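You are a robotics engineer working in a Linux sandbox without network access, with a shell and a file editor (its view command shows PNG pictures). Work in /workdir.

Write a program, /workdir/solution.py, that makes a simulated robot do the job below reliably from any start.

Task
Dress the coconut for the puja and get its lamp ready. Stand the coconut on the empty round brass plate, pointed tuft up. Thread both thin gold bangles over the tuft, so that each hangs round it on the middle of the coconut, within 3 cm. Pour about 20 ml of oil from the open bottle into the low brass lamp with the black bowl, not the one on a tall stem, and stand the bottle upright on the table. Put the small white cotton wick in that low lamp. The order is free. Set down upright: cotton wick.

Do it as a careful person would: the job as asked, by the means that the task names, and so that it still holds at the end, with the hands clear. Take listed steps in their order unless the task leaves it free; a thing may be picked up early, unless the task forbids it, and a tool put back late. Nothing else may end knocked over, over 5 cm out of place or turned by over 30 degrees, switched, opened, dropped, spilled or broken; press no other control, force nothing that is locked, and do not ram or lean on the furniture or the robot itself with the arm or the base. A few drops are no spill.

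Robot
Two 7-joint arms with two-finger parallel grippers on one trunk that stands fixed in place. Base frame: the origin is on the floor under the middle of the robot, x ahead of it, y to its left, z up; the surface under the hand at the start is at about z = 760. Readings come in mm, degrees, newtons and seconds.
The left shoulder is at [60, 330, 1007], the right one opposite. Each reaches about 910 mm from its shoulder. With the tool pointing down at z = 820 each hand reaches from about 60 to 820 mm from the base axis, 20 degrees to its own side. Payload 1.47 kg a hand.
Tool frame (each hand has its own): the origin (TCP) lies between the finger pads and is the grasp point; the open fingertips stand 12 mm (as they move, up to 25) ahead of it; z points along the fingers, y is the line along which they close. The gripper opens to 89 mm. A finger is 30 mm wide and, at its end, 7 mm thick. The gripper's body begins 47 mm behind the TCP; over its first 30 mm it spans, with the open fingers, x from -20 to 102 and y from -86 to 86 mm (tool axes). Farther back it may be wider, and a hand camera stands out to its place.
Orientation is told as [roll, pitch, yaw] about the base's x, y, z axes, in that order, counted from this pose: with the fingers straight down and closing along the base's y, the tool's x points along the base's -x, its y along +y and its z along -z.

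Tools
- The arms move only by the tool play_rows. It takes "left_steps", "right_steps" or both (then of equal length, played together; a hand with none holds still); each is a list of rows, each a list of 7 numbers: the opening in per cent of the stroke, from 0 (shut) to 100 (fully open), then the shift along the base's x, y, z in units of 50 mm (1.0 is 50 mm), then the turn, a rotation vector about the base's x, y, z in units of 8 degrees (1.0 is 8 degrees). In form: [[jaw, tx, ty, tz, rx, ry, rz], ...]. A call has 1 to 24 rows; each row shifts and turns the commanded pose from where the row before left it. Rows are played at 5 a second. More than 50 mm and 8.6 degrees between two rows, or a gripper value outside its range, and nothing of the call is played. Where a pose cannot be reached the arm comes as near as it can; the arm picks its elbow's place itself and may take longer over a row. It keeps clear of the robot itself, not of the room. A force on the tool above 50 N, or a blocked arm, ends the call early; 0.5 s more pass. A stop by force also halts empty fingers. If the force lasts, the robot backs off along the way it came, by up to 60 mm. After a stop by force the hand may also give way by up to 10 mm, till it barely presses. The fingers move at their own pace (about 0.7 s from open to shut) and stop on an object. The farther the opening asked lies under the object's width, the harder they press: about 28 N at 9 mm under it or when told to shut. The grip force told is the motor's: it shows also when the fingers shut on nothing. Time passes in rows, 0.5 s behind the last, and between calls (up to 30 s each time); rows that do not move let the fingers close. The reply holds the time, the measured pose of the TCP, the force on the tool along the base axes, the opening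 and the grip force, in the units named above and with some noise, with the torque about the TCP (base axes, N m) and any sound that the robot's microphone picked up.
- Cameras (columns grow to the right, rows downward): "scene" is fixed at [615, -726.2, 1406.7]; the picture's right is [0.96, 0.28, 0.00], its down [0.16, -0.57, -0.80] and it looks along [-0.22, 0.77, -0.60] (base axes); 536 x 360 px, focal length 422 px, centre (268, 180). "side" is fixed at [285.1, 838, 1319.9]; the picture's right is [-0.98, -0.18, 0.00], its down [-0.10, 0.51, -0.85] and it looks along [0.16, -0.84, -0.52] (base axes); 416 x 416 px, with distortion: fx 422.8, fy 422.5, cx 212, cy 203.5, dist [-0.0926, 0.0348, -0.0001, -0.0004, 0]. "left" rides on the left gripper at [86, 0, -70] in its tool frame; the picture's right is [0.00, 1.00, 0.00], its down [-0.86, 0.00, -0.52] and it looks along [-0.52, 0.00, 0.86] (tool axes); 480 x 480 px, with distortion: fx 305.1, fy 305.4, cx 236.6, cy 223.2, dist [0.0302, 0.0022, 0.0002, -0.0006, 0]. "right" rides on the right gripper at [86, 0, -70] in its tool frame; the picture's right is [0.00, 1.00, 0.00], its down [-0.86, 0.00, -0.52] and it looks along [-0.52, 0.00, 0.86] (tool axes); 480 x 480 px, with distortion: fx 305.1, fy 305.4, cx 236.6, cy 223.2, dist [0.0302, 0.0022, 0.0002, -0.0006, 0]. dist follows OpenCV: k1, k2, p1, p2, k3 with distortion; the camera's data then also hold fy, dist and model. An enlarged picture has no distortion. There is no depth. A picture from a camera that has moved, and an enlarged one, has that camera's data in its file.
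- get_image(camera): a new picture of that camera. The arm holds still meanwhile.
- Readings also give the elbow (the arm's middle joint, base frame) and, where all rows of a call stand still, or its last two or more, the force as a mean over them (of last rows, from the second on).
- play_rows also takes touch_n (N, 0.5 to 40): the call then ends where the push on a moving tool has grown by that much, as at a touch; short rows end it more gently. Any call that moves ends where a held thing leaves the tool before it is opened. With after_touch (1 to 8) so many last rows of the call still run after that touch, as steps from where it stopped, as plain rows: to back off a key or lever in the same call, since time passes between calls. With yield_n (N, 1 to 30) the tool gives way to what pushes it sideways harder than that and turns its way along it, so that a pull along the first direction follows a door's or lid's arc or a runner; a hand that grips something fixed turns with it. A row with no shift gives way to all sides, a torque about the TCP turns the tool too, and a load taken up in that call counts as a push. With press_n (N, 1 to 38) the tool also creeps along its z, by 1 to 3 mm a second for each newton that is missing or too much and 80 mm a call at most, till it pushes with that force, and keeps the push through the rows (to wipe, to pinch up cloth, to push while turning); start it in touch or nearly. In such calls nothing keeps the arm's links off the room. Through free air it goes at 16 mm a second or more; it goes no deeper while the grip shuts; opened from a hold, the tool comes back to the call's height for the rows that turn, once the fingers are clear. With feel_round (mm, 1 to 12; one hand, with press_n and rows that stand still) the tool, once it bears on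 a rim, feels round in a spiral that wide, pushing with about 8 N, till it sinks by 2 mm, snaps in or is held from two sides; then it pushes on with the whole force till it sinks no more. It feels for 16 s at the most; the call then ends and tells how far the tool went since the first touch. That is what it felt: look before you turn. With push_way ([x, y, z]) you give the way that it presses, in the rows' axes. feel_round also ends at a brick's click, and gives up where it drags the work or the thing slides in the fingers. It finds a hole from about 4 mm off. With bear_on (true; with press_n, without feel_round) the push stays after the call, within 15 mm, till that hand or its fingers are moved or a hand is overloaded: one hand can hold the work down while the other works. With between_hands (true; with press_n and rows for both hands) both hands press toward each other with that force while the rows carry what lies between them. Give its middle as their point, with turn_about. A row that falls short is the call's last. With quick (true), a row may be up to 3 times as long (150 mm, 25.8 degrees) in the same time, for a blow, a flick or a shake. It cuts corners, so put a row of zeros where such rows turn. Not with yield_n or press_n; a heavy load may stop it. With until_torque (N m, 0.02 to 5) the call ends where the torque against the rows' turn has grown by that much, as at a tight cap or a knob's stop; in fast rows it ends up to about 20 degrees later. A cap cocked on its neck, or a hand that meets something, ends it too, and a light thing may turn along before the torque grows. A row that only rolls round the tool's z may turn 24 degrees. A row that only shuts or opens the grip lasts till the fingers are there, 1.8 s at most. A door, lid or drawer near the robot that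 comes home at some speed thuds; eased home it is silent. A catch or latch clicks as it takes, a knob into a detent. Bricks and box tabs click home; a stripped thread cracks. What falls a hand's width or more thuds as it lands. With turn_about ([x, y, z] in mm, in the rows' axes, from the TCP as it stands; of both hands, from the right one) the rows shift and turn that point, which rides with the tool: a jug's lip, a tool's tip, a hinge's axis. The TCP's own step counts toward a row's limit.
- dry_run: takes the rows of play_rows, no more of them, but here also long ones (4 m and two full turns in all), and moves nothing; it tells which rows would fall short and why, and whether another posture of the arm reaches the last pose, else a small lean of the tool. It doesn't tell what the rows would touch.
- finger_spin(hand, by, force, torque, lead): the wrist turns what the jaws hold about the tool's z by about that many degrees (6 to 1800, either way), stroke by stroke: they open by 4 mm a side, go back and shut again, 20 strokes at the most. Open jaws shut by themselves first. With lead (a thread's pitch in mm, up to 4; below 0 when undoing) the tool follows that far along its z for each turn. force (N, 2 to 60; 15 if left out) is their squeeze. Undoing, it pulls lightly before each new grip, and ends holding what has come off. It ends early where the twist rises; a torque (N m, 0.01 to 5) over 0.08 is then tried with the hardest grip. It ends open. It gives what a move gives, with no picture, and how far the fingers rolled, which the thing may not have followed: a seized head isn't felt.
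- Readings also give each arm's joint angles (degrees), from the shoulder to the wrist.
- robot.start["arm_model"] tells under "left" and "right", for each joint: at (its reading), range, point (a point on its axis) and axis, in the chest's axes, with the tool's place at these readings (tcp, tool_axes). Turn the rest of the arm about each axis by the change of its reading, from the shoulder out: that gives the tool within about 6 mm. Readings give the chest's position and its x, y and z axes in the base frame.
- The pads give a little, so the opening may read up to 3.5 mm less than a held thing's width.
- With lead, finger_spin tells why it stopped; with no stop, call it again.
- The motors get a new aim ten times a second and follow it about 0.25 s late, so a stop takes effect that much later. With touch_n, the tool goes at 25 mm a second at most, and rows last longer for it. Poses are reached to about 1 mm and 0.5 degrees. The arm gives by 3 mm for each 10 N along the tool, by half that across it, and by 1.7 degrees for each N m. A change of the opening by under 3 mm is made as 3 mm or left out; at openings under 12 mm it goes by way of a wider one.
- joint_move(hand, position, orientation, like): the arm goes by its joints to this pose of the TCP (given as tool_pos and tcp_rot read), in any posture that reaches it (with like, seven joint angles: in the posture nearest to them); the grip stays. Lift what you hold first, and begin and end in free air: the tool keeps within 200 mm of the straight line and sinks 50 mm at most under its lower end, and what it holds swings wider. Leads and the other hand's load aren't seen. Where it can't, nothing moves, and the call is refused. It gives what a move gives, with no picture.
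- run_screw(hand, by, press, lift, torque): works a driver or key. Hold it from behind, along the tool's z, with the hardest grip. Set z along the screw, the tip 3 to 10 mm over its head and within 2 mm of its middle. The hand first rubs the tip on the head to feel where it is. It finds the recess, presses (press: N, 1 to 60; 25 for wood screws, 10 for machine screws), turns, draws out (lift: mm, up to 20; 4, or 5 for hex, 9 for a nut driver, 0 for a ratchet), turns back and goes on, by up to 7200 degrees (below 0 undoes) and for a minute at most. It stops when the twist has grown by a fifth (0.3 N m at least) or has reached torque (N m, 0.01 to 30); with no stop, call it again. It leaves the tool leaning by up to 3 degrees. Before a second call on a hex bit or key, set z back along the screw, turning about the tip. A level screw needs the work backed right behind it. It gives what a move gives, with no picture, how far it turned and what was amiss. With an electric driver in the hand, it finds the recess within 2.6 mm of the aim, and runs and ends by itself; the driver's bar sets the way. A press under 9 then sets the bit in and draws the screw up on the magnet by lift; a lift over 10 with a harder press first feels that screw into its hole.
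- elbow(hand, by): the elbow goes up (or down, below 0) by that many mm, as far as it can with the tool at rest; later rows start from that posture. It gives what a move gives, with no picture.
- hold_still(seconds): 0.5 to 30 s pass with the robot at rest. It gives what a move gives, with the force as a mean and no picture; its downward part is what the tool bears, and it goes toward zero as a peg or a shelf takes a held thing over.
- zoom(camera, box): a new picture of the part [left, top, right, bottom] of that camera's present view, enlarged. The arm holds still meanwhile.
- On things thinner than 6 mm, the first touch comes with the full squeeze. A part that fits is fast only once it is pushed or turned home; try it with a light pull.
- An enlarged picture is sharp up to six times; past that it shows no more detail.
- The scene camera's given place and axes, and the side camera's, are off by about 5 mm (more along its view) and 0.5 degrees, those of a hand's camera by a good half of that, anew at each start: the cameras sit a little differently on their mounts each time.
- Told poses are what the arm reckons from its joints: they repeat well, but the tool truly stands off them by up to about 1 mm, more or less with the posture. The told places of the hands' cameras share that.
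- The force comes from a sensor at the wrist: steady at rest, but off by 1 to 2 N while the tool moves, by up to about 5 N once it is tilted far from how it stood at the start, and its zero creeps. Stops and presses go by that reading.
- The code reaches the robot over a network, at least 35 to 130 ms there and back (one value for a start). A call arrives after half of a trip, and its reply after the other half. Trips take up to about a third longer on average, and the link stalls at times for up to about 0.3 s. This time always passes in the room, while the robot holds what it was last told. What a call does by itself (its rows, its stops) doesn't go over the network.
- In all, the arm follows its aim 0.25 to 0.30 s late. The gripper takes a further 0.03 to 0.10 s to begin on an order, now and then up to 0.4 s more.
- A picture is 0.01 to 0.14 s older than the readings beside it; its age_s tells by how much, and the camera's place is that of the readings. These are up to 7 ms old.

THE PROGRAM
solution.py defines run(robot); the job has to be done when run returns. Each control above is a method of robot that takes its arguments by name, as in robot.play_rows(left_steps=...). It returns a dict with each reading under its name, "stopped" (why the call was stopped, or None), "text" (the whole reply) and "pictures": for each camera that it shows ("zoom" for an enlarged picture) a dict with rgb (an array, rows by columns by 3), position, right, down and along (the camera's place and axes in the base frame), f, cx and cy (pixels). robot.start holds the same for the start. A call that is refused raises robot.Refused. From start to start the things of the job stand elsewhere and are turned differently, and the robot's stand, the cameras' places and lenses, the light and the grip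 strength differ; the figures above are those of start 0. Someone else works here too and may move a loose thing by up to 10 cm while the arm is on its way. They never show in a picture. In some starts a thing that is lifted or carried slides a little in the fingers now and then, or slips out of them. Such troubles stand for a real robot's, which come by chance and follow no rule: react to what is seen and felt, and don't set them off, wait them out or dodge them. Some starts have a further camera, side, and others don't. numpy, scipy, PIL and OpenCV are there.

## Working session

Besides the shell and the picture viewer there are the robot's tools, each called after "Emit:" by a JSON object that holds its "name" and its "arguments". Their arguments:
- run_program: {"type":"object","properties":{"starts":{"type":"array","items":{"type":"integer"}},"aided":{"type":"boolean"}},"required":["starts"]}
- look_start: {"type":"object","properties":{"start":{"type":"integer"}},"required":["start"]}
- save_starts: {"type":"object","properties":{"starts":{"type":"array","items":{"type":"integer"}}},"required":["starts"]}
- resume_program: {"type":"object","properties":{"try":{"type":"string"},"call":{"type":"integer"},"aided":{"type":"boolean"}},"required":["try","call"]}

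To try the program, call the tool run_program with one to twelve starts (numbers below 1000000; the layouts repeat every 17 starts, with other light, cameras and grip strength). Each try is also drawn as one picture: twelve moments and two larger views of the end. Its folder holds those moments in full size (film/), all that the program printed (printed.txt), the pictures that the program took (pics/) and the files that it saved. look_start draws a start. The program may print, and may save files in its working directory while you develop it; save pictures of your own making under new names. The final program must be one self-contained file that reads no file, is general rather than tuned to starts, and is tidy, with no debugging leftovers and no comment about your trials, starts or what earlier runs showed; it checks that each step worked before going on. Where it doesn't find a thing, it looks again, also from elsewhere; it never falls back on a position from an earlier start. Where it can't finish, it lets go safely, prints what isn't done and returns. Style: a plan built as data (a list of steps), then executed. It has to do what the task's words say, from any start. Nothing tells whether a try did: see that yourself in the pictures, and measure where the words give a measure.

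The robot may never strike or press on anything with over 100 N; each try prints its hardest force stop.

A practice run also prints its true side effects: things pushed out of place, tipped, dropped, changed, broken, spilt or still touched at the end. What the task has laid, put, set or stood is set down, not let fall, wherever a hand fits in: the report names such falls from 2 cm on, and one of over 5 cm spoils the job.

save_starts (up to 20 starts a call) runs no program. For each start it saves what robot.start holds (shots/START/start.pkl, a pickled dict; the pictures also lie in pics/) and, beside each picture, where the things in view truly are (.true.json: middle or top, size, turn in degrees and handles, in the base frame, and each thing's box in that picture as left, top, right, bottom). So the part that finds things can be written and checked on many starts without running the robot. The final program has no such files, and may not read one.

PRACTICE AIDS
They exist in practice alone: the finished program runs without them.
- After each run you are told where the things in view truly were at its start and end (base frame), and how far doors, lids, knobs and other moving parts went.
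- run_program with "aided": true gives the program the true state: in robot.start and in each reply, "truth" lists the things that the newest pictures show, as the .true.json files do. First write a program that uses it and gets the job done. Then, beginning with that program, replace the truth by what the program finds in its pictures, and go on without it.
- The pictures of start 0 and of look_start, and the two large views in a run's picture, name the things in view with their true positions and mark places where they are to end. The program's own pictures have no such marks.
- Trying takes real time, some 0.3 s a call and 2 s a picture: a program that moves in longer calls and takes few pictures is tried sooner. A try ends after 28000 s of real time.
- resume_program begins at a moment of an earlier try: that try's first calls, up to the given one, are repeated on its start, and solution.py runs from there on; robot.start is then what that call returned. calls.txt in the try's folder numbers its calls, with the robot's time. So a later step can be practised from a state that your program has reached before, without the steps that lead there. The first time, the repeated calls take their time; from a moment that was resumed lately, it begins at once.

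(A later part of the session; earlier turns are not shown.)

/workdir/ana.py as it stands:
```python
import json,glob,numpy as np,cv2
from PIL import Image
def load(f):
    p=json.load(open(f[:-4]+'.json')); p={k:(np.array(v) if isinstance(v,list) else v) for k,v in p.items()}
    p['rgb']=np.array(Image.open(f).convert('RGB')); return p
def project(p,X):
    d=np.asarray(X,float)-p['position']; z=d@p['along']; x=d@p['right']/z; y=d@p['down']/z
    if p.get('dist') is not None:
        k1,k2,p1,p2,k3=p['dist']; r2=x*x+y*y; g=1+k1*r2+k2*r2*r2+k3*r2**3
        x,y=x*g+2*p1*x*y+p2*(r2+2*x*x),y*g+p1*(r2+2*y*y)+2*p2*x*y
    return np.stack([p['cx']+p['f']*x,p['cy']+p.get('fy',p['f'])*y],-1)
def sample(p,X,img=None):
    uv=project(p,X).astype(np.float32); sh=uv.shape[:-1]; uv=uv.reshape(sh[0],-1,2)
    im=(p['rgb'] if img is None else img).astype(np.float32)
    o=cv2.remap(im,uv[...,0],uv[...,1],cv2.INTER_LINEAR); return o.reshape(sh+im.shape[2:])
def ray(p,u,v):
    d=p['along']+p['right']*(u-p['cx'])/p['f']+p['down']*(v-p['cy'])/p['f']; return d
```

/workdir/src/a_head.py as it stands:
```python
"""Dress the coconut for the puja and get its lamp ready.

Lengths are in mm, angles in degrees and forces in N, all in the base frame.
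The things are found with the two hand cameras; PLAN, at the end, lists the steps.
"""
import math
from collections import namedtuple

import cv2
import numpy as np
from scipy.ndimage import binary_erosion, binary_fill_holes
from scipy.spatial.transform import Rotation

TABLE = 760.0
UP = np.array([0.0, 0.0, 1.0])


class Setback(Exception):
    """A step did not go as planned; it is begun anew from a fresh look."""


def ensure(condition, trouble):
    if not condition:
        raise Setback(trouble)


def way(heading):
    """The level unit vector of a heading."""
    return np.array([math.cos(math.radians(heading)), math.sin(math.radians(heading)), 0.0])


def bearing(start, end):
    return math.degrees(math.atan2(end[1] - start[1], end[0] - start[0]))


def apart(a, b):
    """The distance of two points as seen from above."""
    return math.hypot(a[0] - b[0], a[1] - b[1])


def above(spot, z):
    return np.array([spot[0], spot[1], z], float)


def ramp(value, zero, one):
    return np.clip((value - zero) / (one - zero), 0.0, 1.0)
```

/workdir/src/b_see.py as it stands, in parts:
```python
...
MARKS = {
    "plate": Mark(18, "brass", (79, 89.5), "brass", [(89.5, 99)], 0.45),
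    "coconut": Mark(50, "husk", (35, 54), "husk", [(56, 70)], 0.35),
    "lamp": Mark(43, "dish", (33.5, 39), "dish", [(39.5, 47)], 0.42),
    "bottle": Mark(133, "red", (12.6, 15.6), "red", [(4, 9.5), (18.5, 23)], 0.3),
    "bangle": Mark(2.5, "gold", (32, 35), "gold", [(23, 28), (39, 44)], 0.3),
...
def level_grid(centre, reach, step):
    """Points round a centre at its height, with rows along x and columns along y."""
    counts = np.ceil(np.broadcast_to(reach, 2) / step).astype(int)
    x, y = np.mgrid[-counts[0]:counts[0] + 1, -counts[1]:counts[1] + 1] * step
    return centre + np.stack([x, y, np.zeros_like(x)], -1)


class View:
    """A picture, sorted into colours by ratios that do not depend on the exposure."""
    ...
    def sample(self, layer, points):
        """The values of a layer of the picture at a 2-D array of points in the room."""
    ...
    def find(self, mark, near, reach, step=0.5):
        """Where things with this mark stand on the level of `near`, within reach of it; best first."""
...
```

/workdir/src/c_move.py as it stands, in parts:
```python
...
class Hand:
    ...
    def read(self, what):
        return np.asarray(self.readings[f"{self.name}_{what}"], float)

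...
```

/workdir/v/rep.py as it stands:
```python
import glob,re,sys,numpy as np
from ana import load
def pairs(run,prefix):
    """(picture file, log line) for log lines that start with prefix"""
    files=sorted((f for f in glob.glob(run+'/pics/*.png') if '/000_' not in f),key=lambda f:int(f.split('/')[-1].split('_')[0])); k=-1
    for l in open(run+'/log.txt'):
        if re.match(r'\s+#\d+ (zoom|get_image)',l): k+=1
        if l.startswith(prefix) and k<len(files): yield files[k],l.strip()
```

```bash
cd /workdir && awk '/^weight/{f=1} f{print; n++} n>30{exit}' runs/013_start26/log.txt | cut -c1-170; grep -n "WEIGH" runs/013_start26/log.txt; awk '/^poured 2/{f=1} f{print; n++} n>18{exit}' runs/013_start26/log.txt | cut -c1-170; grep -n "hold_still" runs/013_start26/calls.txt | head -3
```

```text
weight 0.9099999999999999
     #22 zoom left
rim [Sighting(score=0.24318617582321167, at=array([ 594.2, -408.8,  760. ]))]
    #23 t36.2 4 r [466.1, -325.8, 832.2] F [-0.7, 0.1, 2.1] w 48.4 J [70, -64, -104, 151, 8, 22, -107]
    #24 t37.2 1 r [466.1, -325.9, 832.2] F [-0.6, -0.1, 0.2] w 62.4 J [70, -64, -104, 151, 8, 22, -107]
    #26 t40.6 1 r [466.1, -325.9, 832.2] F [-0.6, -0.2, 0.2] w 48.4 J [70, -64, -104, 151, 8, 22, -107]
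    #27 t41.6 2 r [466.1, -324.8, 839.6] F [-0.6, -0.2, -0.9] w 48.4 J [69, -63, -103, 152, 8, 22, -106]
    #29 t44.2 2 r [466.3, -324.9, 832.2] F [-0.7, 0.0, -0.3] w 48.4 J [70, -64, -104, 151, 7, 21, -107]
    #30 t45.2 1 r [466.4, -325.9, 832.2] F [-0.8, -0.2, 0.1] w 62.4 J [70, -64, -104, 151, 7, 22, -107]
    #32 t48.4 1 r [466.5, -325.8, 832.2] F [-0.6, -0.1, 0.0] w 48.1 J [70, -64, -104, 151, 7, 22, -107]
    #33 t49.4 2 r [466.3, -325.0, 839.5] F [-0.7, -0.2, -1.0] w 48.1 J [69, -63, -103, 152, 8, 22, -106]
    #35 t52.0 2 r [466.5, -324.7, 832.1] F [-0.6, 0.3, 0.4] w 48.1 J [70, -64, -104, 151, 7, 21, -107]
    #36 t53.0 1 r [466.5, -325.8, 832.3] F [-0.7, -0.2, 0.1] w 61.6 J [70, -64, -104, 151, 7, 22, -107]
    #38 t56.2 1 r [466.3, -325.6, 832.3] F [-0.8, -0.2, 0.2] w 48.1 J [70, -64, -104, 151, 7, 22, -107]
    #39 t57.2 2 r [466.2, -325.5, 839.8] F [-0.5, -0.1, -0.9] w 48.1 J [69, -64, -103, 152, 8, 22, -106]
    #41 t59.8 2 r [466.5, -325.3, 832.3] F [-0.6, 0.2, 2.2] w 48.1 J [70, -64, -104, 151, 7, 22, -107]
    #42 t60.9 1 r [466.5, -325.3, 832.3] F [-0.6, -0.3, 0.2] w 61.6 J [70, -64, -104, 151, 7, 22, -107]
    #44 t64.2 1 r [466.3, -325.3, 832.3] F [-1.0, -0.1, 0.1] w 48.1 J [70, -64, -104, 151, 7, 22, -107]
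    #45 t65.3 2 r [466.4, -325.4, 839.6] F [-0.5, -0.4, 0.0] w 48.4 J [69, -64, -103, 152, 7, 22, -106]
    #47 t67.9 2 r [466.3, -325.6, 839.4] F [-1.2, -1.2, 22.7] w 48.4 J [69, -64, -103, 151, 7, 22, -107]
    #48 t69.7 1 r [466.2, -325.7, 839.5] F [-0.6, -0.1, 0.0] w 61.6 J [69, -64, -103, 151, 7, 22, -106]
    #50 t72.9 1 r [466.3, -325.8, 839.5] F [-0.6, -0.3, 0.0] w 48.4 J [69, -64, -103, 151, 7, 22, -106]
    #51 t73.9 2 r [465.7, -325.8, 839.9] F [0.0, -0.3, 0.4] w 48.4 J [69, -64, -103, 152, 7, 22, -106]
    #53 t76.5 2 r [465.5, -325.8, 839.7] F [-6.0, -2.4, 23.7] w 48.4 J [69, -64, -103, 152, 7, 22, -106]
    #54 t78.0 1 r [465.5, -325.9, 839.8] F [-0.6, -0.2, 0.2] w 61.6 J [69, -64, -103, 152, 7, 22, -106]
    #56 t81.2 1 r [465.6, -326.0, 839.8] F [-0.5, -0.2, 0.1] w 48.4 J [69, -64, -103, 152, 7, 22, -106]
    #57 t82.2 2 r [465.6, -325.2, 839.7] F [-0.4, -0.6, 0.2] w 48.4 J [69, -64, -103, 152, 7, 22, -106]
    #59 t84.8 2 r [465.6, -325.1, 839.6] F [-3.4, -1.7, 23.1] w 48.4 J [69, -64, -103, 151, 7, 22, -106]
    #60 t86.5 1 r [465.6, -325.2, 839.7] F [-0.7, -0.2, 0.0] w 61.6 J [69, -64, -103, 152, 7, 22, -106]
    #62 t89.8 1 r [465.6, -325.3, 839.7] F [-0.6, -0.3, 0.1] w 48.4 J [69, -64, -103, 152, 7, 22, -106]
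    #63 t90.9 2 r [465.7, -325.2, 839.9] F [-0.2, -0.1, 0.5] w 48.4 J [69, -64, -103, 152, 7, 22, -106]
71:WEIGH before 0.195 0.6906 [0.16, -0.92, 0.1, -0.94, 0.13, -0.95, 0.17, 0.47, -0.01, 0.53, 0.07, 0.15, 0.05, 0.58, 0.09, 0.28, 0.16]
279:WEIGH after -3.4425 0.8181 [0.28, 5.06, 0.19, 5.0, 0.09, 2.86, 0.07, 2.99, 0.09, 3.08, 0.04, 3.29, 0.02, 3.01, 0.08, 2.97, 0.0]
poured 23.724180752051335 89.2630393071951
    #146 t157.9 23 r [544.9, -468.4, 901.6] F [-0.6, -0.3, -0.8] w 48.1 J [71, -61, -100, 129, 10, 36, -99]
    #147 t160.8 11 r [466.2, -324.9, 891.5] F [-0.5, -0.3, -0.7] w 48.1 J [63, -60, -92, 153, 11, 26, -101]
    #148 t162.2 4 r [466.4, -325.6, 861.7] F [-0.7, -0.3, -0.5] w 48.1 J [67, -62, -98, 152, 10, 24, -104]
    #149 t165.1 18 r [466.5, -325.4, 842.5] F [-0.8, -0.2, 0.5] w 48.1 J [69, -63, -102, 152, 9, 22, -106] STOP stopped in row 11 (right hand): the force on the tool chan
    #150 t165.9 1 r [466.6, -324.3, 841.8] F [-1.3, -0.1, 26.6] w 48.1 J [69, -64, -103, 151, 8, 22, -107]
    #151 t167.4 1 r [466.8, -324.5, 841.9] F [-0.5, -0.2, 0.3] w 61.6 J [69, -64, -103, 152, 8, 22, -107]
    #153 t170.5 1 r [466.8, -324.5, 841.9] F [-0.5, -0.4, 0.2] w 48.1 J [69, -64, -103, 151, 8, 22, -107]
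    #154 t171.5 2 r [466.6, -324.8, 841.9] F [0.9, 0.9, 5.2] w 48.1 J [69, -64, -103, 151, 8, 23, -107]
    #156 t174.1 2 r [466.5, -324.7, 841.4] F [-2.0, -1.2, 27.6] w 48.1 J [69, -64, -103, 151, 8, 23, -107]
    #157 t175.7 1 r [466.5, -324.8, 841.5] F [-0.6, -0.3, 0.1] w 61.6 J [69, -64, -103, 151, 8, 23, -107]
    #159 t178.8 1 r [466.5, -324.8, 841.5] F [-0.9, -0.1, 0.1] w 48.1 J [69, -64, -103, 151, 8, 23, -107]
    #160 t179.8 2 r [466.2, -324.8, 841.5] F [0.9, 0.9, 5.0] w 48.1 J [69, -64, -103, 152, 8, 22, -107]
    #162 t182.5 2 r [466.2, -324.8, 841.4] F [-4.2, -1.8, 27.7] w 48.1 J [69, -64, -103, 151, 8, 22, -107]
    #163 t184.0 1 r [466.6, -324.8, 840.7] F [-0.6, -0.3, 0.1] w 61.6 J [69, -64, -103, 151, 8, 22, -107]
    #165 t187.2 1 r [466.5, -324.8, 841.5] F [-0.7, -0.3, 0.1] w 48.1 J [69, -64, -103, 151, 8, 22, -107]
    #166 t188.2 2 r [466.2, -324.9, 840.9] F [0.6, -0.1, 2.8] w 48.1 J [69, -64, -103, 151, 8, 22, -107]
    #168 t190.8 2 r [466.2, -324.9, 840.7] F [-3.9, -1.6, 25.9] w 48.1 J [69, -64, -103, 151, 8, 23, -107]
    #169 t192.3 1 r [466.2, -325.0, 840.8] F [-0.8, -0.3, 0.1] w 61.6 J [69, -64, -103, 151, 8, 23, -107]
16:16 29.0 s hold_still
21:21 34.6 s hold_still
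25:25 38.8 s hold_still
```

```bash
cd /workdir && for s in 19 20 24 25 21; do echo "== $s"; grep -B5 -A3 "left the tool" runs/013_start$s/log.txt | grep -v "^SETBACK" | cut -c1-150 | sed 's/J \[[^]]*\]//' | awk '!/^(plate|coconut|lamp|bottle|bangle|edge|--)/' | head -22; done
```

```text
== 19
    #332 t432.8 1 r [409.3, 101.3, 797.5] F [-0.5, 0.4, 0.1] w 2.4 
wick width 2.4
roomiest right Pose(at=array([ 421.5, -296.5,  819. ]), heading=5.294446376364659, tilt=0) 0.0
carry at 864.0
    #333 t435.0 8 r [409.2, 101.3, 864.3] F [-0.5, 0.6, -0.1] w 2.4 
    #334 t438.5 21 r [418.7, -224.1, 864.2] F [-0.5, 0.2, -0.2] w 0.0  STOP stopped in row 16 (right hand): the held t
    #335 t439.8 1 r [418.7, -224.5, 864.2] F [-0.6, 0.6, 0.0] w 20.1 
    #336 t441.6 6 r [418.4, -223.8, 894.1] F [0.0, 0.4, -0.4] w 20.1 
    #337 t443.0 4 r [418.5, -224.1, 965.4] F [-0.2, -0.1, -0.7] w 20.1 
    #338 t445.5 9 l [373.2, 280.1, 1142.4] F [0.7, -0.3, 0.7] w 88.7  r [373.4, -280.2, 1142.6] F [-0.5, 0.1, -0.4] w 
    #339 t446.9 1 r [373.5, -280.1, 1142.6] F [-0.1, 0.2, -0.2] w 88.7 
== 20
    #395 t521.2 1 l [493.0, 323.1, 796.1] F [-0.3, -0.1, -0.2] w 2.3 
wick width 2.3
roomiest left Pose(at=array([415., 150., 797.]), heading=-26.886934192476716, tilt=0) 0.0
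carry at 812.0
    #396 t522.3 2 l [493.0, 323.0, 811.1] F [-0.2, 0.2, -0.3] w 3.6 
    #397 t523.2 10 l [485.5, 305.7, 811.4] F [-0.1, 0.2, -0.2] w 0.0  STOP stopped in row 3 (left hand): the held thing lef
    #398 t524.6 1 l [485.3, 305.4, 811.6] F [-0.3, 0.0, 0.9] w 20.0 
    #399 t526.4 6 l [485.7, 305.6, 841.5] F [-0.4, 0.0, -0.2] w 20.0 
    #400 t528.4 7 l [485.1, 305.7, 964.9] F [-0.4, -0.3, -0.3] w 20.0 
    #401 t530.7 8 l [372.9, 279.7, 1141.6] F [1.4, 0.1, -1.5] w 20.0  r [371.8, -279.3, 1141.1] F [-1.9, -0.5, -2.1] w 8
    #402 t532.1 1 l [373.1, 279.5, 1141.7] F [1.6, 0.2, -1.6] w 88.7 
    #431 t584.2 1 r [411.9, -122.5, 795.8] F [-0.4, -1.1, 0.5] w 2.3 
wick width 2.3
roomiest right Pose(at=array([ 450. , -344.5,  819. ]), heading=-2.1292469650800507, tilt=0) 0.0
carry at 864.0
    #432 t586.5 8 r [411.8, -122.8, 863.7] F [-0.8, -1.2, 0.3] w 2.3 
    #433 t588.5 12 r [435.8, -273.5, 862.8] F [-0.8, -0.9, 0.2] w 0.0  STOP stopped in row 8 (right hand): the held thing
    #434 t589.3 1 r [435.9, -274.0, 862.8] F [-0.5, -1.1, 0.2] w 20.0 
    #435 t591.1 6 r [435.6, -273.2, 892.8] F [-1.2, -0.8, 0.3] w 20.0 
    #436 t592.6 4 r [435.5, -273.5, 966.0] F [-0.9, -0.8, 0.5] w 20.0 
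    #437 t594.8 8 l [373.0, 280.1, 1141.7] F [1.2, 0.0, -1.5] w 88.7  r [373.9, -280.0, 1142.2] F [-1.9, -1.0, -1.7] w 2
    #438 t596.2 1 r [373.9, -279.9, 1142.2] F [-1.8, -0.8, -2.0] w 88.7 
== 24
    #343 t429.2 8 r [428.7, 127.8, 796.4] F [0.1, -0.3, 0.1] w 32.4 
    #344 t430.4 1 r [428.7, 127.7, 796.3] F [0.1, -0.3, 0.2] w 2.3 
wick width 2.3
roomiest right Pose(at=array([ 429. , -345.5,  819. ]), heading=-2.405319258026449, tilt=0) 0.0
carry at 874.0
    #345 t432.3 9 r [429.3, 128.4, 868.6] F [0.0, -0.5, 0.1] w 0.0  STOP stopped in row 8 (right hand): the held thing l
    #346 t433.3 1 r [429.1, 128.3, 869.0] F [0.0, -0.3, 0.0] w 20.0 
    #347 t435.1 6 r [429.1, 128.6, 898.6] F [0.1, -0.4, 0.0] w 20.0 
    #348 t436.5 4 r [428.7, 128.5, 965.2] F [0.2, -0.2, -0.1] w 20.0 
    #349 t440.3 16 l [373.1, 280.2, 1141.5] F [-0.7, 0.6, -0.4] w 88.8  r [373.5, -280.3, 1141.9] F [-0.2, -1.0, -0.
    #350 t441.7 1 r [373.8, -280.2, 1142.3] F [-0.2, -0.8, -0.2] w 88.8 
== 25
    #379 t459.5 1 l [521.6, 377.5, 797.4] F [0.2, 0.1, 0.2] w 2.3 
wick width 2.3
roomiest left Pose(at=array([370., 170., 797.]), heading=-27.299572211332805, tilt=0) 0.0
carry at 812.0
    #380 t460.4 2 l [521.3, 377.2, 812.4] F [-0.3, 0.1, 0.0] w 2.3 
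    #381 t463.0 14 l [421.4, 241.2, 812.0] F [0.1, -0.4, 0.3] w 0.0  STOP stopped in row 9 (left hand): the held thing 
    #382 t464.3 1 l [421.5, 241.1, 812.0] F [0.2, -0.2, 0.3] w 19.9 
    #383 t466.1 6 l [421.9, 241.0, 842.9] F [0.2, 0.2, -0.1] w 19.9 
    #384 t468.1 7 l [421.5, 241.7, 965.4] F [0.2, 0.2, 0.0] w 19.9 
    #385 t470.5 9 l [373.5, 280.3, 1142.9] F [0.2, 0.0, -0.3] w 19.9  r [372.9, -279.5, 1142.5] F [0.0, -0.3, 0.1] w
    #386 t471.6 1 l [373.6, 280.2, 1142.9] F [0.0, 0.2, -0.2] w 88.9 
== 21
    #282 t358.8 1 r [415.1, -157.2, 777.0] F [-0.2, -0.8, 3.0] w 78.0 
    #283 t359.6 1 r [415.1, -157.1, 778.7] F [0.1, -0.1, -0.1] w 77.7 
    #284 t361.4 1 r [416.1, -157.1, 780.0] F [0.0, -1.8, 4.6] w 68.4 
    #285 t362.8 4 r [414.6, -156.6, 793.0] F [0.2, -0.1, -0.5] w 68.4 
    #286 t365.2 9 r [414.5, -156.6, 965.0] F [0.3, 0.0, -0.5] w 68.4 
    #287 t366.8 11 l [372.8, 387.2, 1142.4] F [-0.4, -0.8, 0.3] w 88.4  r [452.0, -102.6, 966.4] F [-0.1, 0.5, -0.2] 
    #288 t367.6 1 r [451.8, -102.5, 966.2] F [0.1, 0.1, -0.3] w 81.2 
    #289 t370.2 10 l [373.1, 280.0, 1142.6] F [-0.8, -0.8, 0.2] w 88.4  r [373.3, -280.2, 1142.4] F [0.0, 0.0, -0.3] 
     #290 get_image left
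     #291 get_image right
```

```bash
cd /workdir && for s in 17 18 20 21 22; do echo "== $s"; grep -v "^    " runs/013_start$s/log.txt | grep -B7 "SETBACK.*wick is not where" | grep -E "^(wick|confirm|roomiest)" | cut -c1-160; done; echo; grep -v "^    " runs/013_start22/log.txt | grep -B3 "SETBACK.*bangle is not where" | head -4| cut -c1-160; for s in 17 18 19 20 21 22 23 24 25 26 27 28; do echo "$s $(grep -E '^(hung|wick Sight|spokes|wick down)' runs/013_start$s/log.txt | sed -E 's/Sighting\(score=(....)[0-9]*, at=array\([^)]*\)\)/\1/g; s/(spokes ...)[0-9]*/\1/; s/(wick down [A-Za-z]*).*/\1/' | tr '\n' ';')"; done
```

```text
== 17
wick [(0.95, [435.0, 98.0]), (0.66, [435.0, 84.0])]
confirm lamp [ 586.5 -204.   760. ] [Sighting(score=0.8885751962661743, at=array([ 589.5, -202. ,  760. ]))]
roomiest right Pose(at=array([435. ,  97.5, 797. ]), heading=48.742988295687134, tilt=0) 0.0
confirm wick [435.   97.5 760. ] [Sighting(score=0.8742150068283081, at=array([435.5,  90. , 760. ]))]
confirm wick [435.5  90.  760. ] []
== 18
wick [(0.77, [424.0, 135.0])]
confirm lamp [ 645. -261.  760.] [Sighting(score=0.9046866297721863, at=array([ 643. , -263.5,  760. ]))]
roomiest right Pose(at=array([424.5, 135. , 797. ]), heading=51.908132893207465, tilt=0) 0.0
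confirm wick [424.5 135.  760. ] [Sighting(score=0.9487207531929016, at=array([429.5, 132. , 760. ]))]
confirm wick [429.5 132.  760. ] []
== 20
wick [(0.98, [548.0, 381.0])]
roomiest left Pose(at=array([547.5, 381. , 797. ]), heading=5.9722955479652935, tilt=0) 0.1
confirm wick [547.5 381.  760. ] [Sighting(score=0.9983674883842468, at=array([549., 381., 760.]))]
confirm wick [549. 381. 760.] []
== 21
wick [(0.96, [628.0, 363.0])]
roomiest left Pose(at=array([628.5, 363. , 797. ]), heading=3.3221483911255083, tilt=0) 1.4
confirm wick [628.5 363.  760. ] [Sighting(score=0.991784930229187, at=array([632., 362., 760.]))]
confirm wick [632. 362. 760.] []
== 22
wick [(0.91, [460.0, 230.0])]
roomiest left Pose(at=array([460.5, 229.5, 797. ]), heading=-14.086724317871482, tilt=0) 0.0
confirm wick [460.5 229.5 760. ] [Sighting(score=0.9967942237854004, at=array([462.5, 229.5, 760. ]))]
confirm wick [462.5 229.5 760. ] []

roomiest right Pose(at=array([ 397.5, -234. ,  772. ]), heading=45.878107876058365, tilt=0) 0.5
confirm bangle [ 397.5 -234.   760. ] [Sighting(score=0.35067853331565857, at=array([ 393.5, -231. ,  760. ]))]
confirm bangle [ 393.5 -231.   760. ] []
SETBACK thread the second bangle the bangle is not where it was
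17 spokes 2.8;spokes 2.5;spokes 2.7;hung [0.26];spokes 2.4;hung [0.57];wick down True;wick down True;wick 0.78 stem 14.785707;
18 spokes 2.6;spokes 2.6;spokes 2.7;spokes 2.7;hung [0.17];spokes 2.5;hung [0.33];wick down True;wick down True;wick 0.43 stem 208.3529;
19 spokes 2.8;spokes 2.9;spokes 2.7;hung [0.57];spokes 2.2;hung [0.67];wick down True;wick down True;wick 0.37 stem 0.0;
20 spokes 2.6;spokes 2.7;spokes 2.7;hung [];spokes 2.4;hung [0.61];wick down True;wick down True;
21 spokes 2.7;spokes 2.8;spokes 2.9;hung [0.44];spokes 2.6;spokes 2.6;hung [0.35];wick down True;wick down True;wick 0.79 stem 49.02133;
22 spokes 2.7;spokes 2.6;spokes 2.6;hung [0.49];spokes 2.3;spokes 2.3;spokes 2.3;spokes 2.4;spokes 2.3;wick down True;wick down True;wick 0.50 stem 0.0027624925;
23 spokes 2.6;spokes 2.5;spokes 2.5;hung [0.49];spokes 2.2;spokes 2.3;hung [];wick down True;wick down True;
24 spokes 2.7;spokes 2.6;spokes 2.7;hung [0.27];spokes 2.4;hung [0.31];wick down True;wick down True;
25 spokes 2.9;spokes 2.9;spokes 2.8;spokes 2.8;spokes 2.9;hung [0.33];spokes 2.6;hung [0.30];wick down True;wick down True;wick 0.43 stem 0.0;
26 spokes 2.6;spokes 2.8;spokes 2.8;hung [0.39];spokes 2.4;hung [0.45];wick down True;wick down True;wick 0.70 stem 31.30297;
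27 spokes 2.6;spokes 2.5;spokes 2.4;hung [];spokes 1.9;hung [];wick down True;wick down True;wick 0.76 stem 22.771217;
28 spokes 2.7;spokes 2.5;spokes 2.6;spokes 2.7;spokes 2.7;spokes 2.7;hung [0.19];spokes 2.4;hung [0.33];wick down True;wick down True;
```

```bash
cd /workdir && cat > /tmp/m.py <<'E'
import sys; sys.path.insert(0,'/workdir'); sys.path.insert(0,'/workdir/v')
from rep import pairs
from PIL import Image, ImageDraw
import glob
def mont(items,cols,size,out='/tmp/o.png'):
    rows=(len(items)+cols-1)//cols; M=Image.new('RGB',(cols*size,rows*size))
    for i,(f,t) in enumerate(items):
        im=(Image.open(f) if isinstance(f,str) else Image.fromarray(f)).convert('RGB').resize((size,size),Image.LANCZOS); ImageDraw.Draw(im).text((3,3),t,fill=(255,255,0)); M.paste(im,(i%cols*size,i//cols*size))
    M.save(out)
if __name__=='__main__':
    items=[]
    for run in sorted(glob.glob('runs/'+sys.argv[1])):
        for f,l in pairs(run,sys.argv[2]):
            if len(sys.argv)<6 or sys.argv[5] in l: items.append((f,run[-3:]+' '+f.split('/')[-1][:3]))
    mont(items[:30],int(sys.argv[3]),int(sys.argv[4])); print(len(items))
E
python3 /tmp/m.py '013_*' 'SETBACK' 5 300 'not where it was'
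```

```text
10
```

View /tmp/o.png

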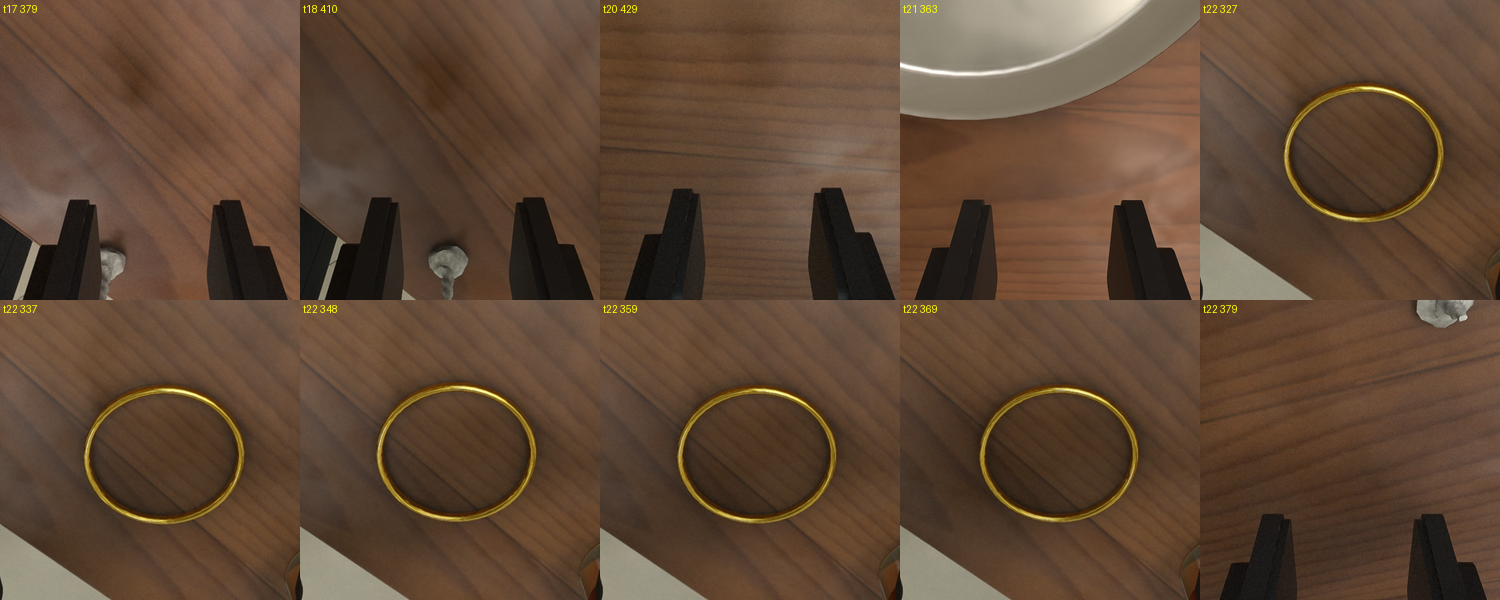

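```bash
cd /workdir && cat > /tmp/c4.py <<'E'
import sys; sys.path.insert(0,'/workdir'); sys.path.insert(0,'/workdir/v')
from ana import *
from rep import pairs
def st(f):
    rgb=cv2.GaussianBlur(load(f)['rgb'].astype(np.float32),(0,0),1.5); r,g,b=cv2.split(np.log(rgb+4))
    y,p=g-(r+b)/2,b-r; m=(np.abs(y)<0.09)&(p<-0.3)
    return f"{np.median(y[m]):+.3f}/{np.percentile(p[m],40):.2f}"
for run in sorted(glob.glob('runs/013_*')):
    o=[]
    for h in('left','right'):
        fs=[f for f in sorted(glob.glob(f'{run}/pics/*_{h}.png')) if abs(load(f)['position'][2]-1250)<5]
        o.append(h[0]+' '+st(fs[0])+' '+st(fs[-1]))
    print(run[-2:],' '.join(o),'| bangle',' '.join(st(f)+'('+(l.split('score=')[1][:4] if 'score' in l else '-')+')' for f,l in list(pairs(run,'confirm bangle'))[:4]))
E
python3 /tmp/c4.py
```

```text
17 l -0.011/-0.71 -0.015/-0.69 r -0.029/-0.72 -0.029/-0.72 | bangle -0.008/-0.69(0.59) -0.007/-0.68(0.65) -0.038/-0.59(0.57) -0.035/-0.61(0.67)
18 l -0.018/-0.69 -0.020/-0.69 r -0.004/-0.71 -0.003/-0.71 | bangle -0.014/-0.57(0.65) -0.014/-0.59(0.82) -0.021/-0.67(0.58) -0.017/-0.70(0.62)
19 l -0.022/-0.67 -0.025/-0.66 r -0.013/-0.64 -0.012/-0.65 | bangle -0.024/-0.60(0.71) -0.024/-0.60(0.91) -0.019/-0.54(0.59) -0.016/-0.55(0.65)
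20 l +0.003/-0.65 -0.000/-0.63 r -0.019/-0.74 -0.018/-0.75 | bangle -0.004/-0.60(0.46) -0.002/-0.61(0.43) -0.025/-0.66(0.66) -0.018/-0.72(0.83)
21 l -0.001/-0.76 -0.008/-0.74 r -0.002/-0.77 -0.001/-0.78 | bangle -0.022/-0.77(0.73) -0.018/-0.80(0.92) -0.010/-0.67(0.62) -0.004/-0.70(0.74)
22 l -0.017/-0.69 -0.021/-0.66 r -0.004/-0.68 -0.003/-0.69 | bangle -0.026/-0.62(0.86) -0.022/-0.67(0.96) -0.010/-0.57(0.35) -0.001/-0.63(-)
23 l -0.016/-0.74 -0.020/-0.73 r -0.011/-0.72 -0.011/-0.72 | bangle -0.017/-0.71(0.73) -0.010/-0.79(0.89) -0.015/-0.62(0.42) -0.008/-0.67(0.34)
24 l -0.015/-0.75 -0.019/-0.72 r -0.031/-0.69 -0.031/-0.70 | bangle -0.024/-0.74(0.62) -0.020/-0.77(0.65) -0.029/-0.65(0.47) -0.017/-0.71(0.43)
25 l -0.009/-0.74 -0.012/-0.72 r -0.011/-0.75 -0.010/-0.75 | bangle -0.016/-0.68(0.67) -0.010/-0.76(0.78) -0.018/-0.65(0.53) -0.015/-0.68(0.62)
26 l +0.005/-0.64 +0.001/-0.62 r -0.018/-0.75 -0.018/-0.75 | bangle -0.031/-0.62(0.70) -0.031/-0.64(0.90) -0.001/-0.61(0.63) +0.002/-0.63(0.69)
27 l -0.005/-0.69 -0.009/-0.69 r -0.004/-0.71 -0.004/-0.71 | bangle -0.014/-0.56(0.45) -0.010/-0.60(0.40) -0.010/-0.66(0.48) -0.002/-0.72(0.39)
28 l -0.012/-0.73 -0.015/-0.72 r -0.006/-0.74 -0.007/-0.75 | bangle -0.015/-0.71(0.62) -0.007/-0.79(0.67) -0.016/-0.65(0.51) -0.006/-0.70(0.50)
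```

```bash
cd /workdir && cat > /tmp/c5.py <<'E'
import sys; sys.path.insert(0,'/workdir'); sys.path.insert(0,'/workdir/v'); sys.path.insert(0,'/tmp')
from ana import *
from rep import pairs
from m import mont
import re
exec(open('src/a_head.py').read()+open('src/b_see.py').read())
it=[]
for run,k in (('013_start22',3),('013_start22',1),('013_start23',3),('013_start27',1),('013_start20',1)):
    f,l=list(pairs('runs/'+run,'confirm bangle'))[k]
    c=np.array([float(v) for v in re.findall(r'-?\d+\.\d*',l.split(']')[0])]); p=load(f); V=View(p)
    s=V.find(MARKS['bangle']._replace(least=-1),c,12)[0]
    g=level_grid(s.at+2.5*UP,50,0.25)[::-1,::-1]
    im=sample(p,g).astype(np.uint8).copy(); cv2.circle(im,(200,200),128,(0,255,255)); cv2.circle(im,(200,200),140,(0,255,255))
    it.append((im,f'{run} {s.score:.2f}')); it.append(((255*V.sample(V.colours['gold'],g)).astype(np.uint8),''))
mont(it[::2]+it[1::2],5,300)
E
python3 /tmp/c5.py
```

```text
(no output)
```

View /tmp/o.png

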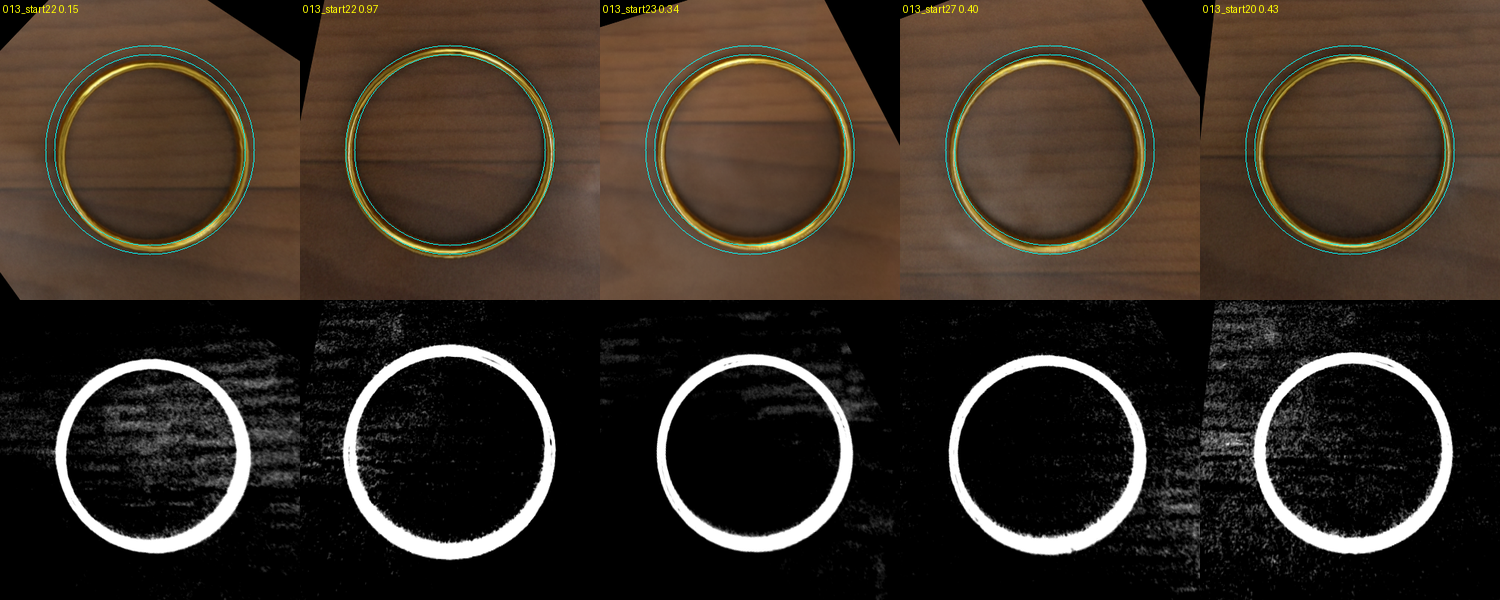

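```bash
cd /workdir && cat > /tmp/c6.py <<'E'
import sys; sys.path.insert(0,'/workdir'); sys.path.insert(0,'/workdir/v'); sys.path.insert(0,'/tmp')
from ana import *
from rep import pairs
from m import mont
exec(open('src/a_head.py').read()+open('src/b_see.py').read())
it=[];it2=[]
for run in sorted(glob.glob('runs/013_*')):
    f=sorted(glob.glob(run+'/pics/*_zoom.png'))[-1]; V=View(load(f))
    it.append((f,run[-2:])); it2.append(((255*V.colours['white']).astype(np.uint8),''))
mont(it[:6]+it2[:6]+it[6:]+it2[6:],6,250)
E
python3 /tmp/c6.py
```

```text
(no output)
```

View /tmp/o.png

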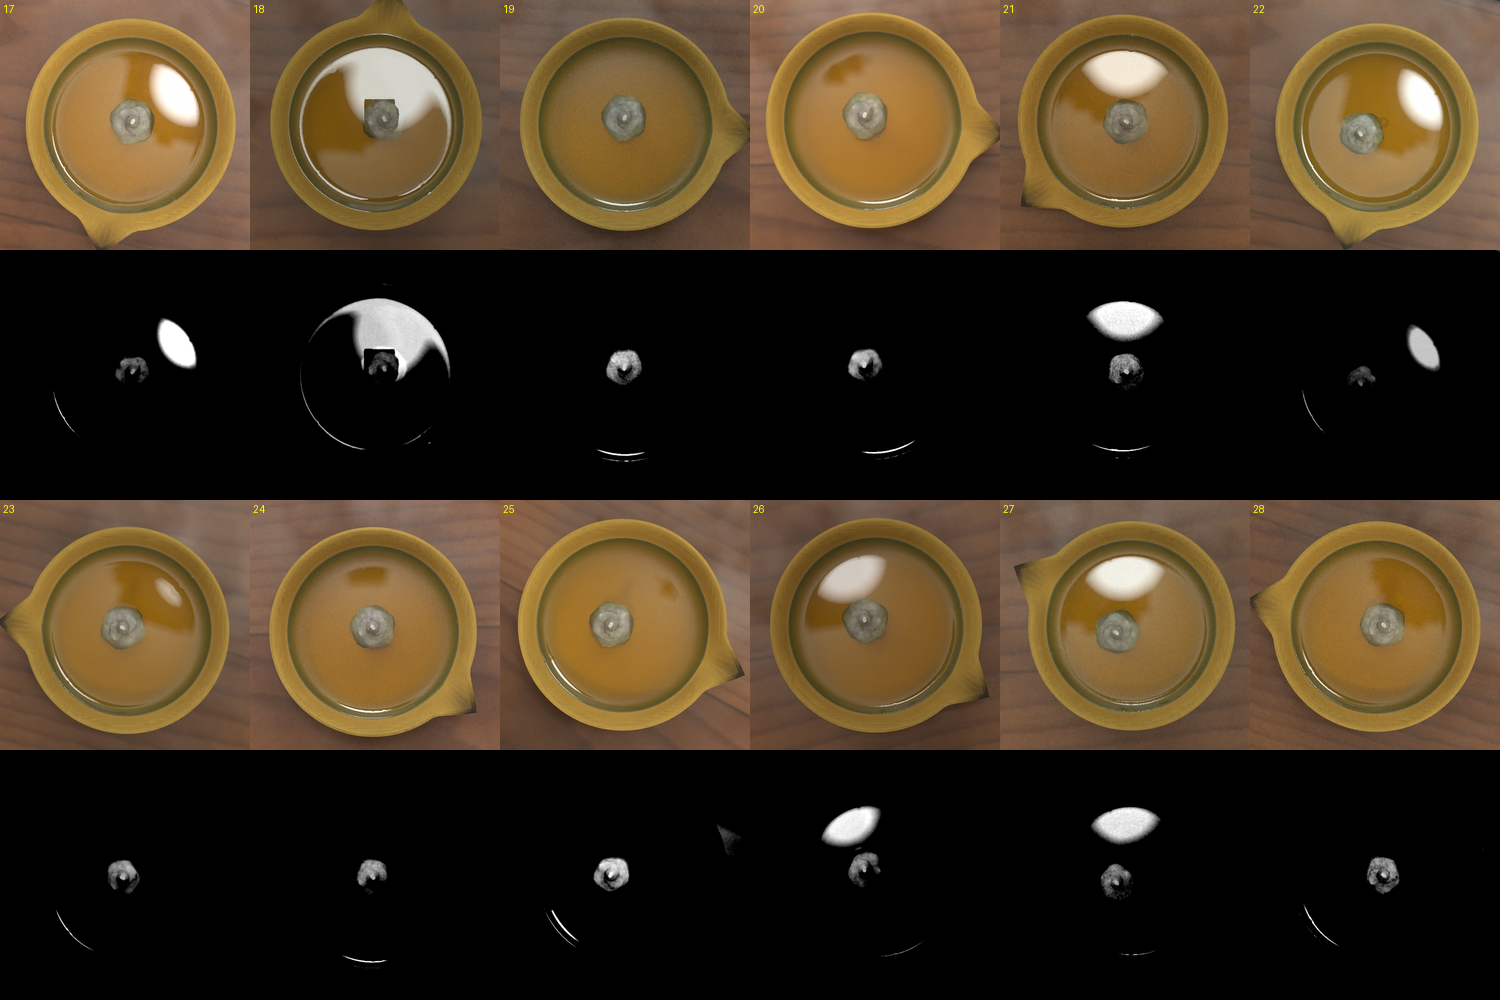

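```bash
cd /workdir && cat > /tmp/c7.py <<'E'
import sys; sys.path.insert(0,'/workdir'); sys.path.insert(0,'/workdir/v'); sys.path.insert(0,'/tmp')
from ana import *
from rep import pairs
from m import mont
exec(open('src/a_head.py').read()+open('src/b_see.py').read())
it=[];it2=[]
for s,k in ((20,0),(23,1),(27,0),(27,1),(18,0),(19,1)):
    f,l=list(pairs(f'runs/013_start{s}','hung'))[k]; p=load(f); V=View(p); n=p['rgb'].shape[0]; c=slice(n//4,3*n//4)
    it.append((p['rgb'][c,c],str(s))); it2.append(((255*V.colours['brass'][c,c]).astype(np.uint8),''))
mont(it+it2,6,280)
for run in sorted(glob.glob('runs/013_*')):
    f=sorted(glob.glob(run+'/pics/*_zoom.png'))[-1]; rgb=cv2.GaussianBlur(load(f)['rgb'].astype(np.float32),(0,0),0.6); r,g,b=cv2.split(np.log(rgb+4))
    n=len(r); y,p=g-(r+b)/2,b-r; R=np.hypot(*(np.mgrid[:n,:n]-n/2))/n*100
    m=(p>-0.45)&(R<14)&(g<5.15); o=(R<25)&~m
    print(run[-2:],'wick pale',np.percentile(p[m],[10,50,90]).round(2),'y',np.median(y[m]).round(2),'g',np.percentile(g[m],[10,50,90]).round(2),'oil pale',np.percentile(p[o],[50,80]).round(2),'g med',np.median(g).round(2),'max',g.max().round(2))
E
python3 /tmp/c7.py
```

```text
17 wick pale [-0.36 -0.23 -0.15] y 0.04 g [4.86 5.01 5.1 ] oil pale [-0.86 -0.71] g med 4.78 max 5.56
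18 wick pale [-0.34 -0.2  -0.14] y 0.06 g [4.52 4.7  4.99] oil pale [-0.75 -0.06] g med 4.45 max 5.39
19 wick pale [-0.34 -0.16 -0.07] y 0.06 g [4.59 4.79 4.93] oil pale [-1.05 -0.78] g med 4.55 max 5.49
20 wick pale [-0.4  -0.28 -0.18] y 0.06 g [4.81 4.99 5.1 ] oil pale [-1.1  -0.86] g med 4.75 max 5.55
21 wick pale [-0.38 -0.29 -0.21] y 0.07 g [4.58 4.77 4.93] oil pale [-0.9  -0.73] g med 4.55 max 5.49
22 wick pale [-0.33 -0.18 -0.1 ] y 0.06 g [4.77 4.93 5.09] oil pale [-0.74 -0.6 ] g med 4.73 max 5.56
23 wick pale [-0.36 -0.22 -0.14] y 0.06 g [4.7  4.88 4.99] oil pale [-0.99 -0.82] g med 4.62 max 5.48
24 wick pale [-0.37 -0.22 -0.11] y 0.04 g [4.68 4.89 5.05] oil pale [-0.95 -0.73] g med 4.69 max 5.55
25 wick pale [-0.39 -0.24 -0.17] y 0.05 g [4.78 4.94 5.07] oil pale [-1.06 -0.85] g med 4.67 max 5.5
26 wick pale [-0.38 -0.26 -0.17] y 0.05 g [4.5  4.67 4.86] oil pale [-0.97 -0.73] g med 4.47 max 5.34
27 wick pale [-0.35 -0.2  -0.13] y 0.06 g [4.65 4.84 4.98] oil pale [-0.81 -0.62] g med 4.6 max 5.52
28 wick pale [-0.37 -0.23 -0.18] y 0.06 g [4.73 4.91 5.01] oil pale [-1.09 -0.92] g med 4.6 max 5.46
```

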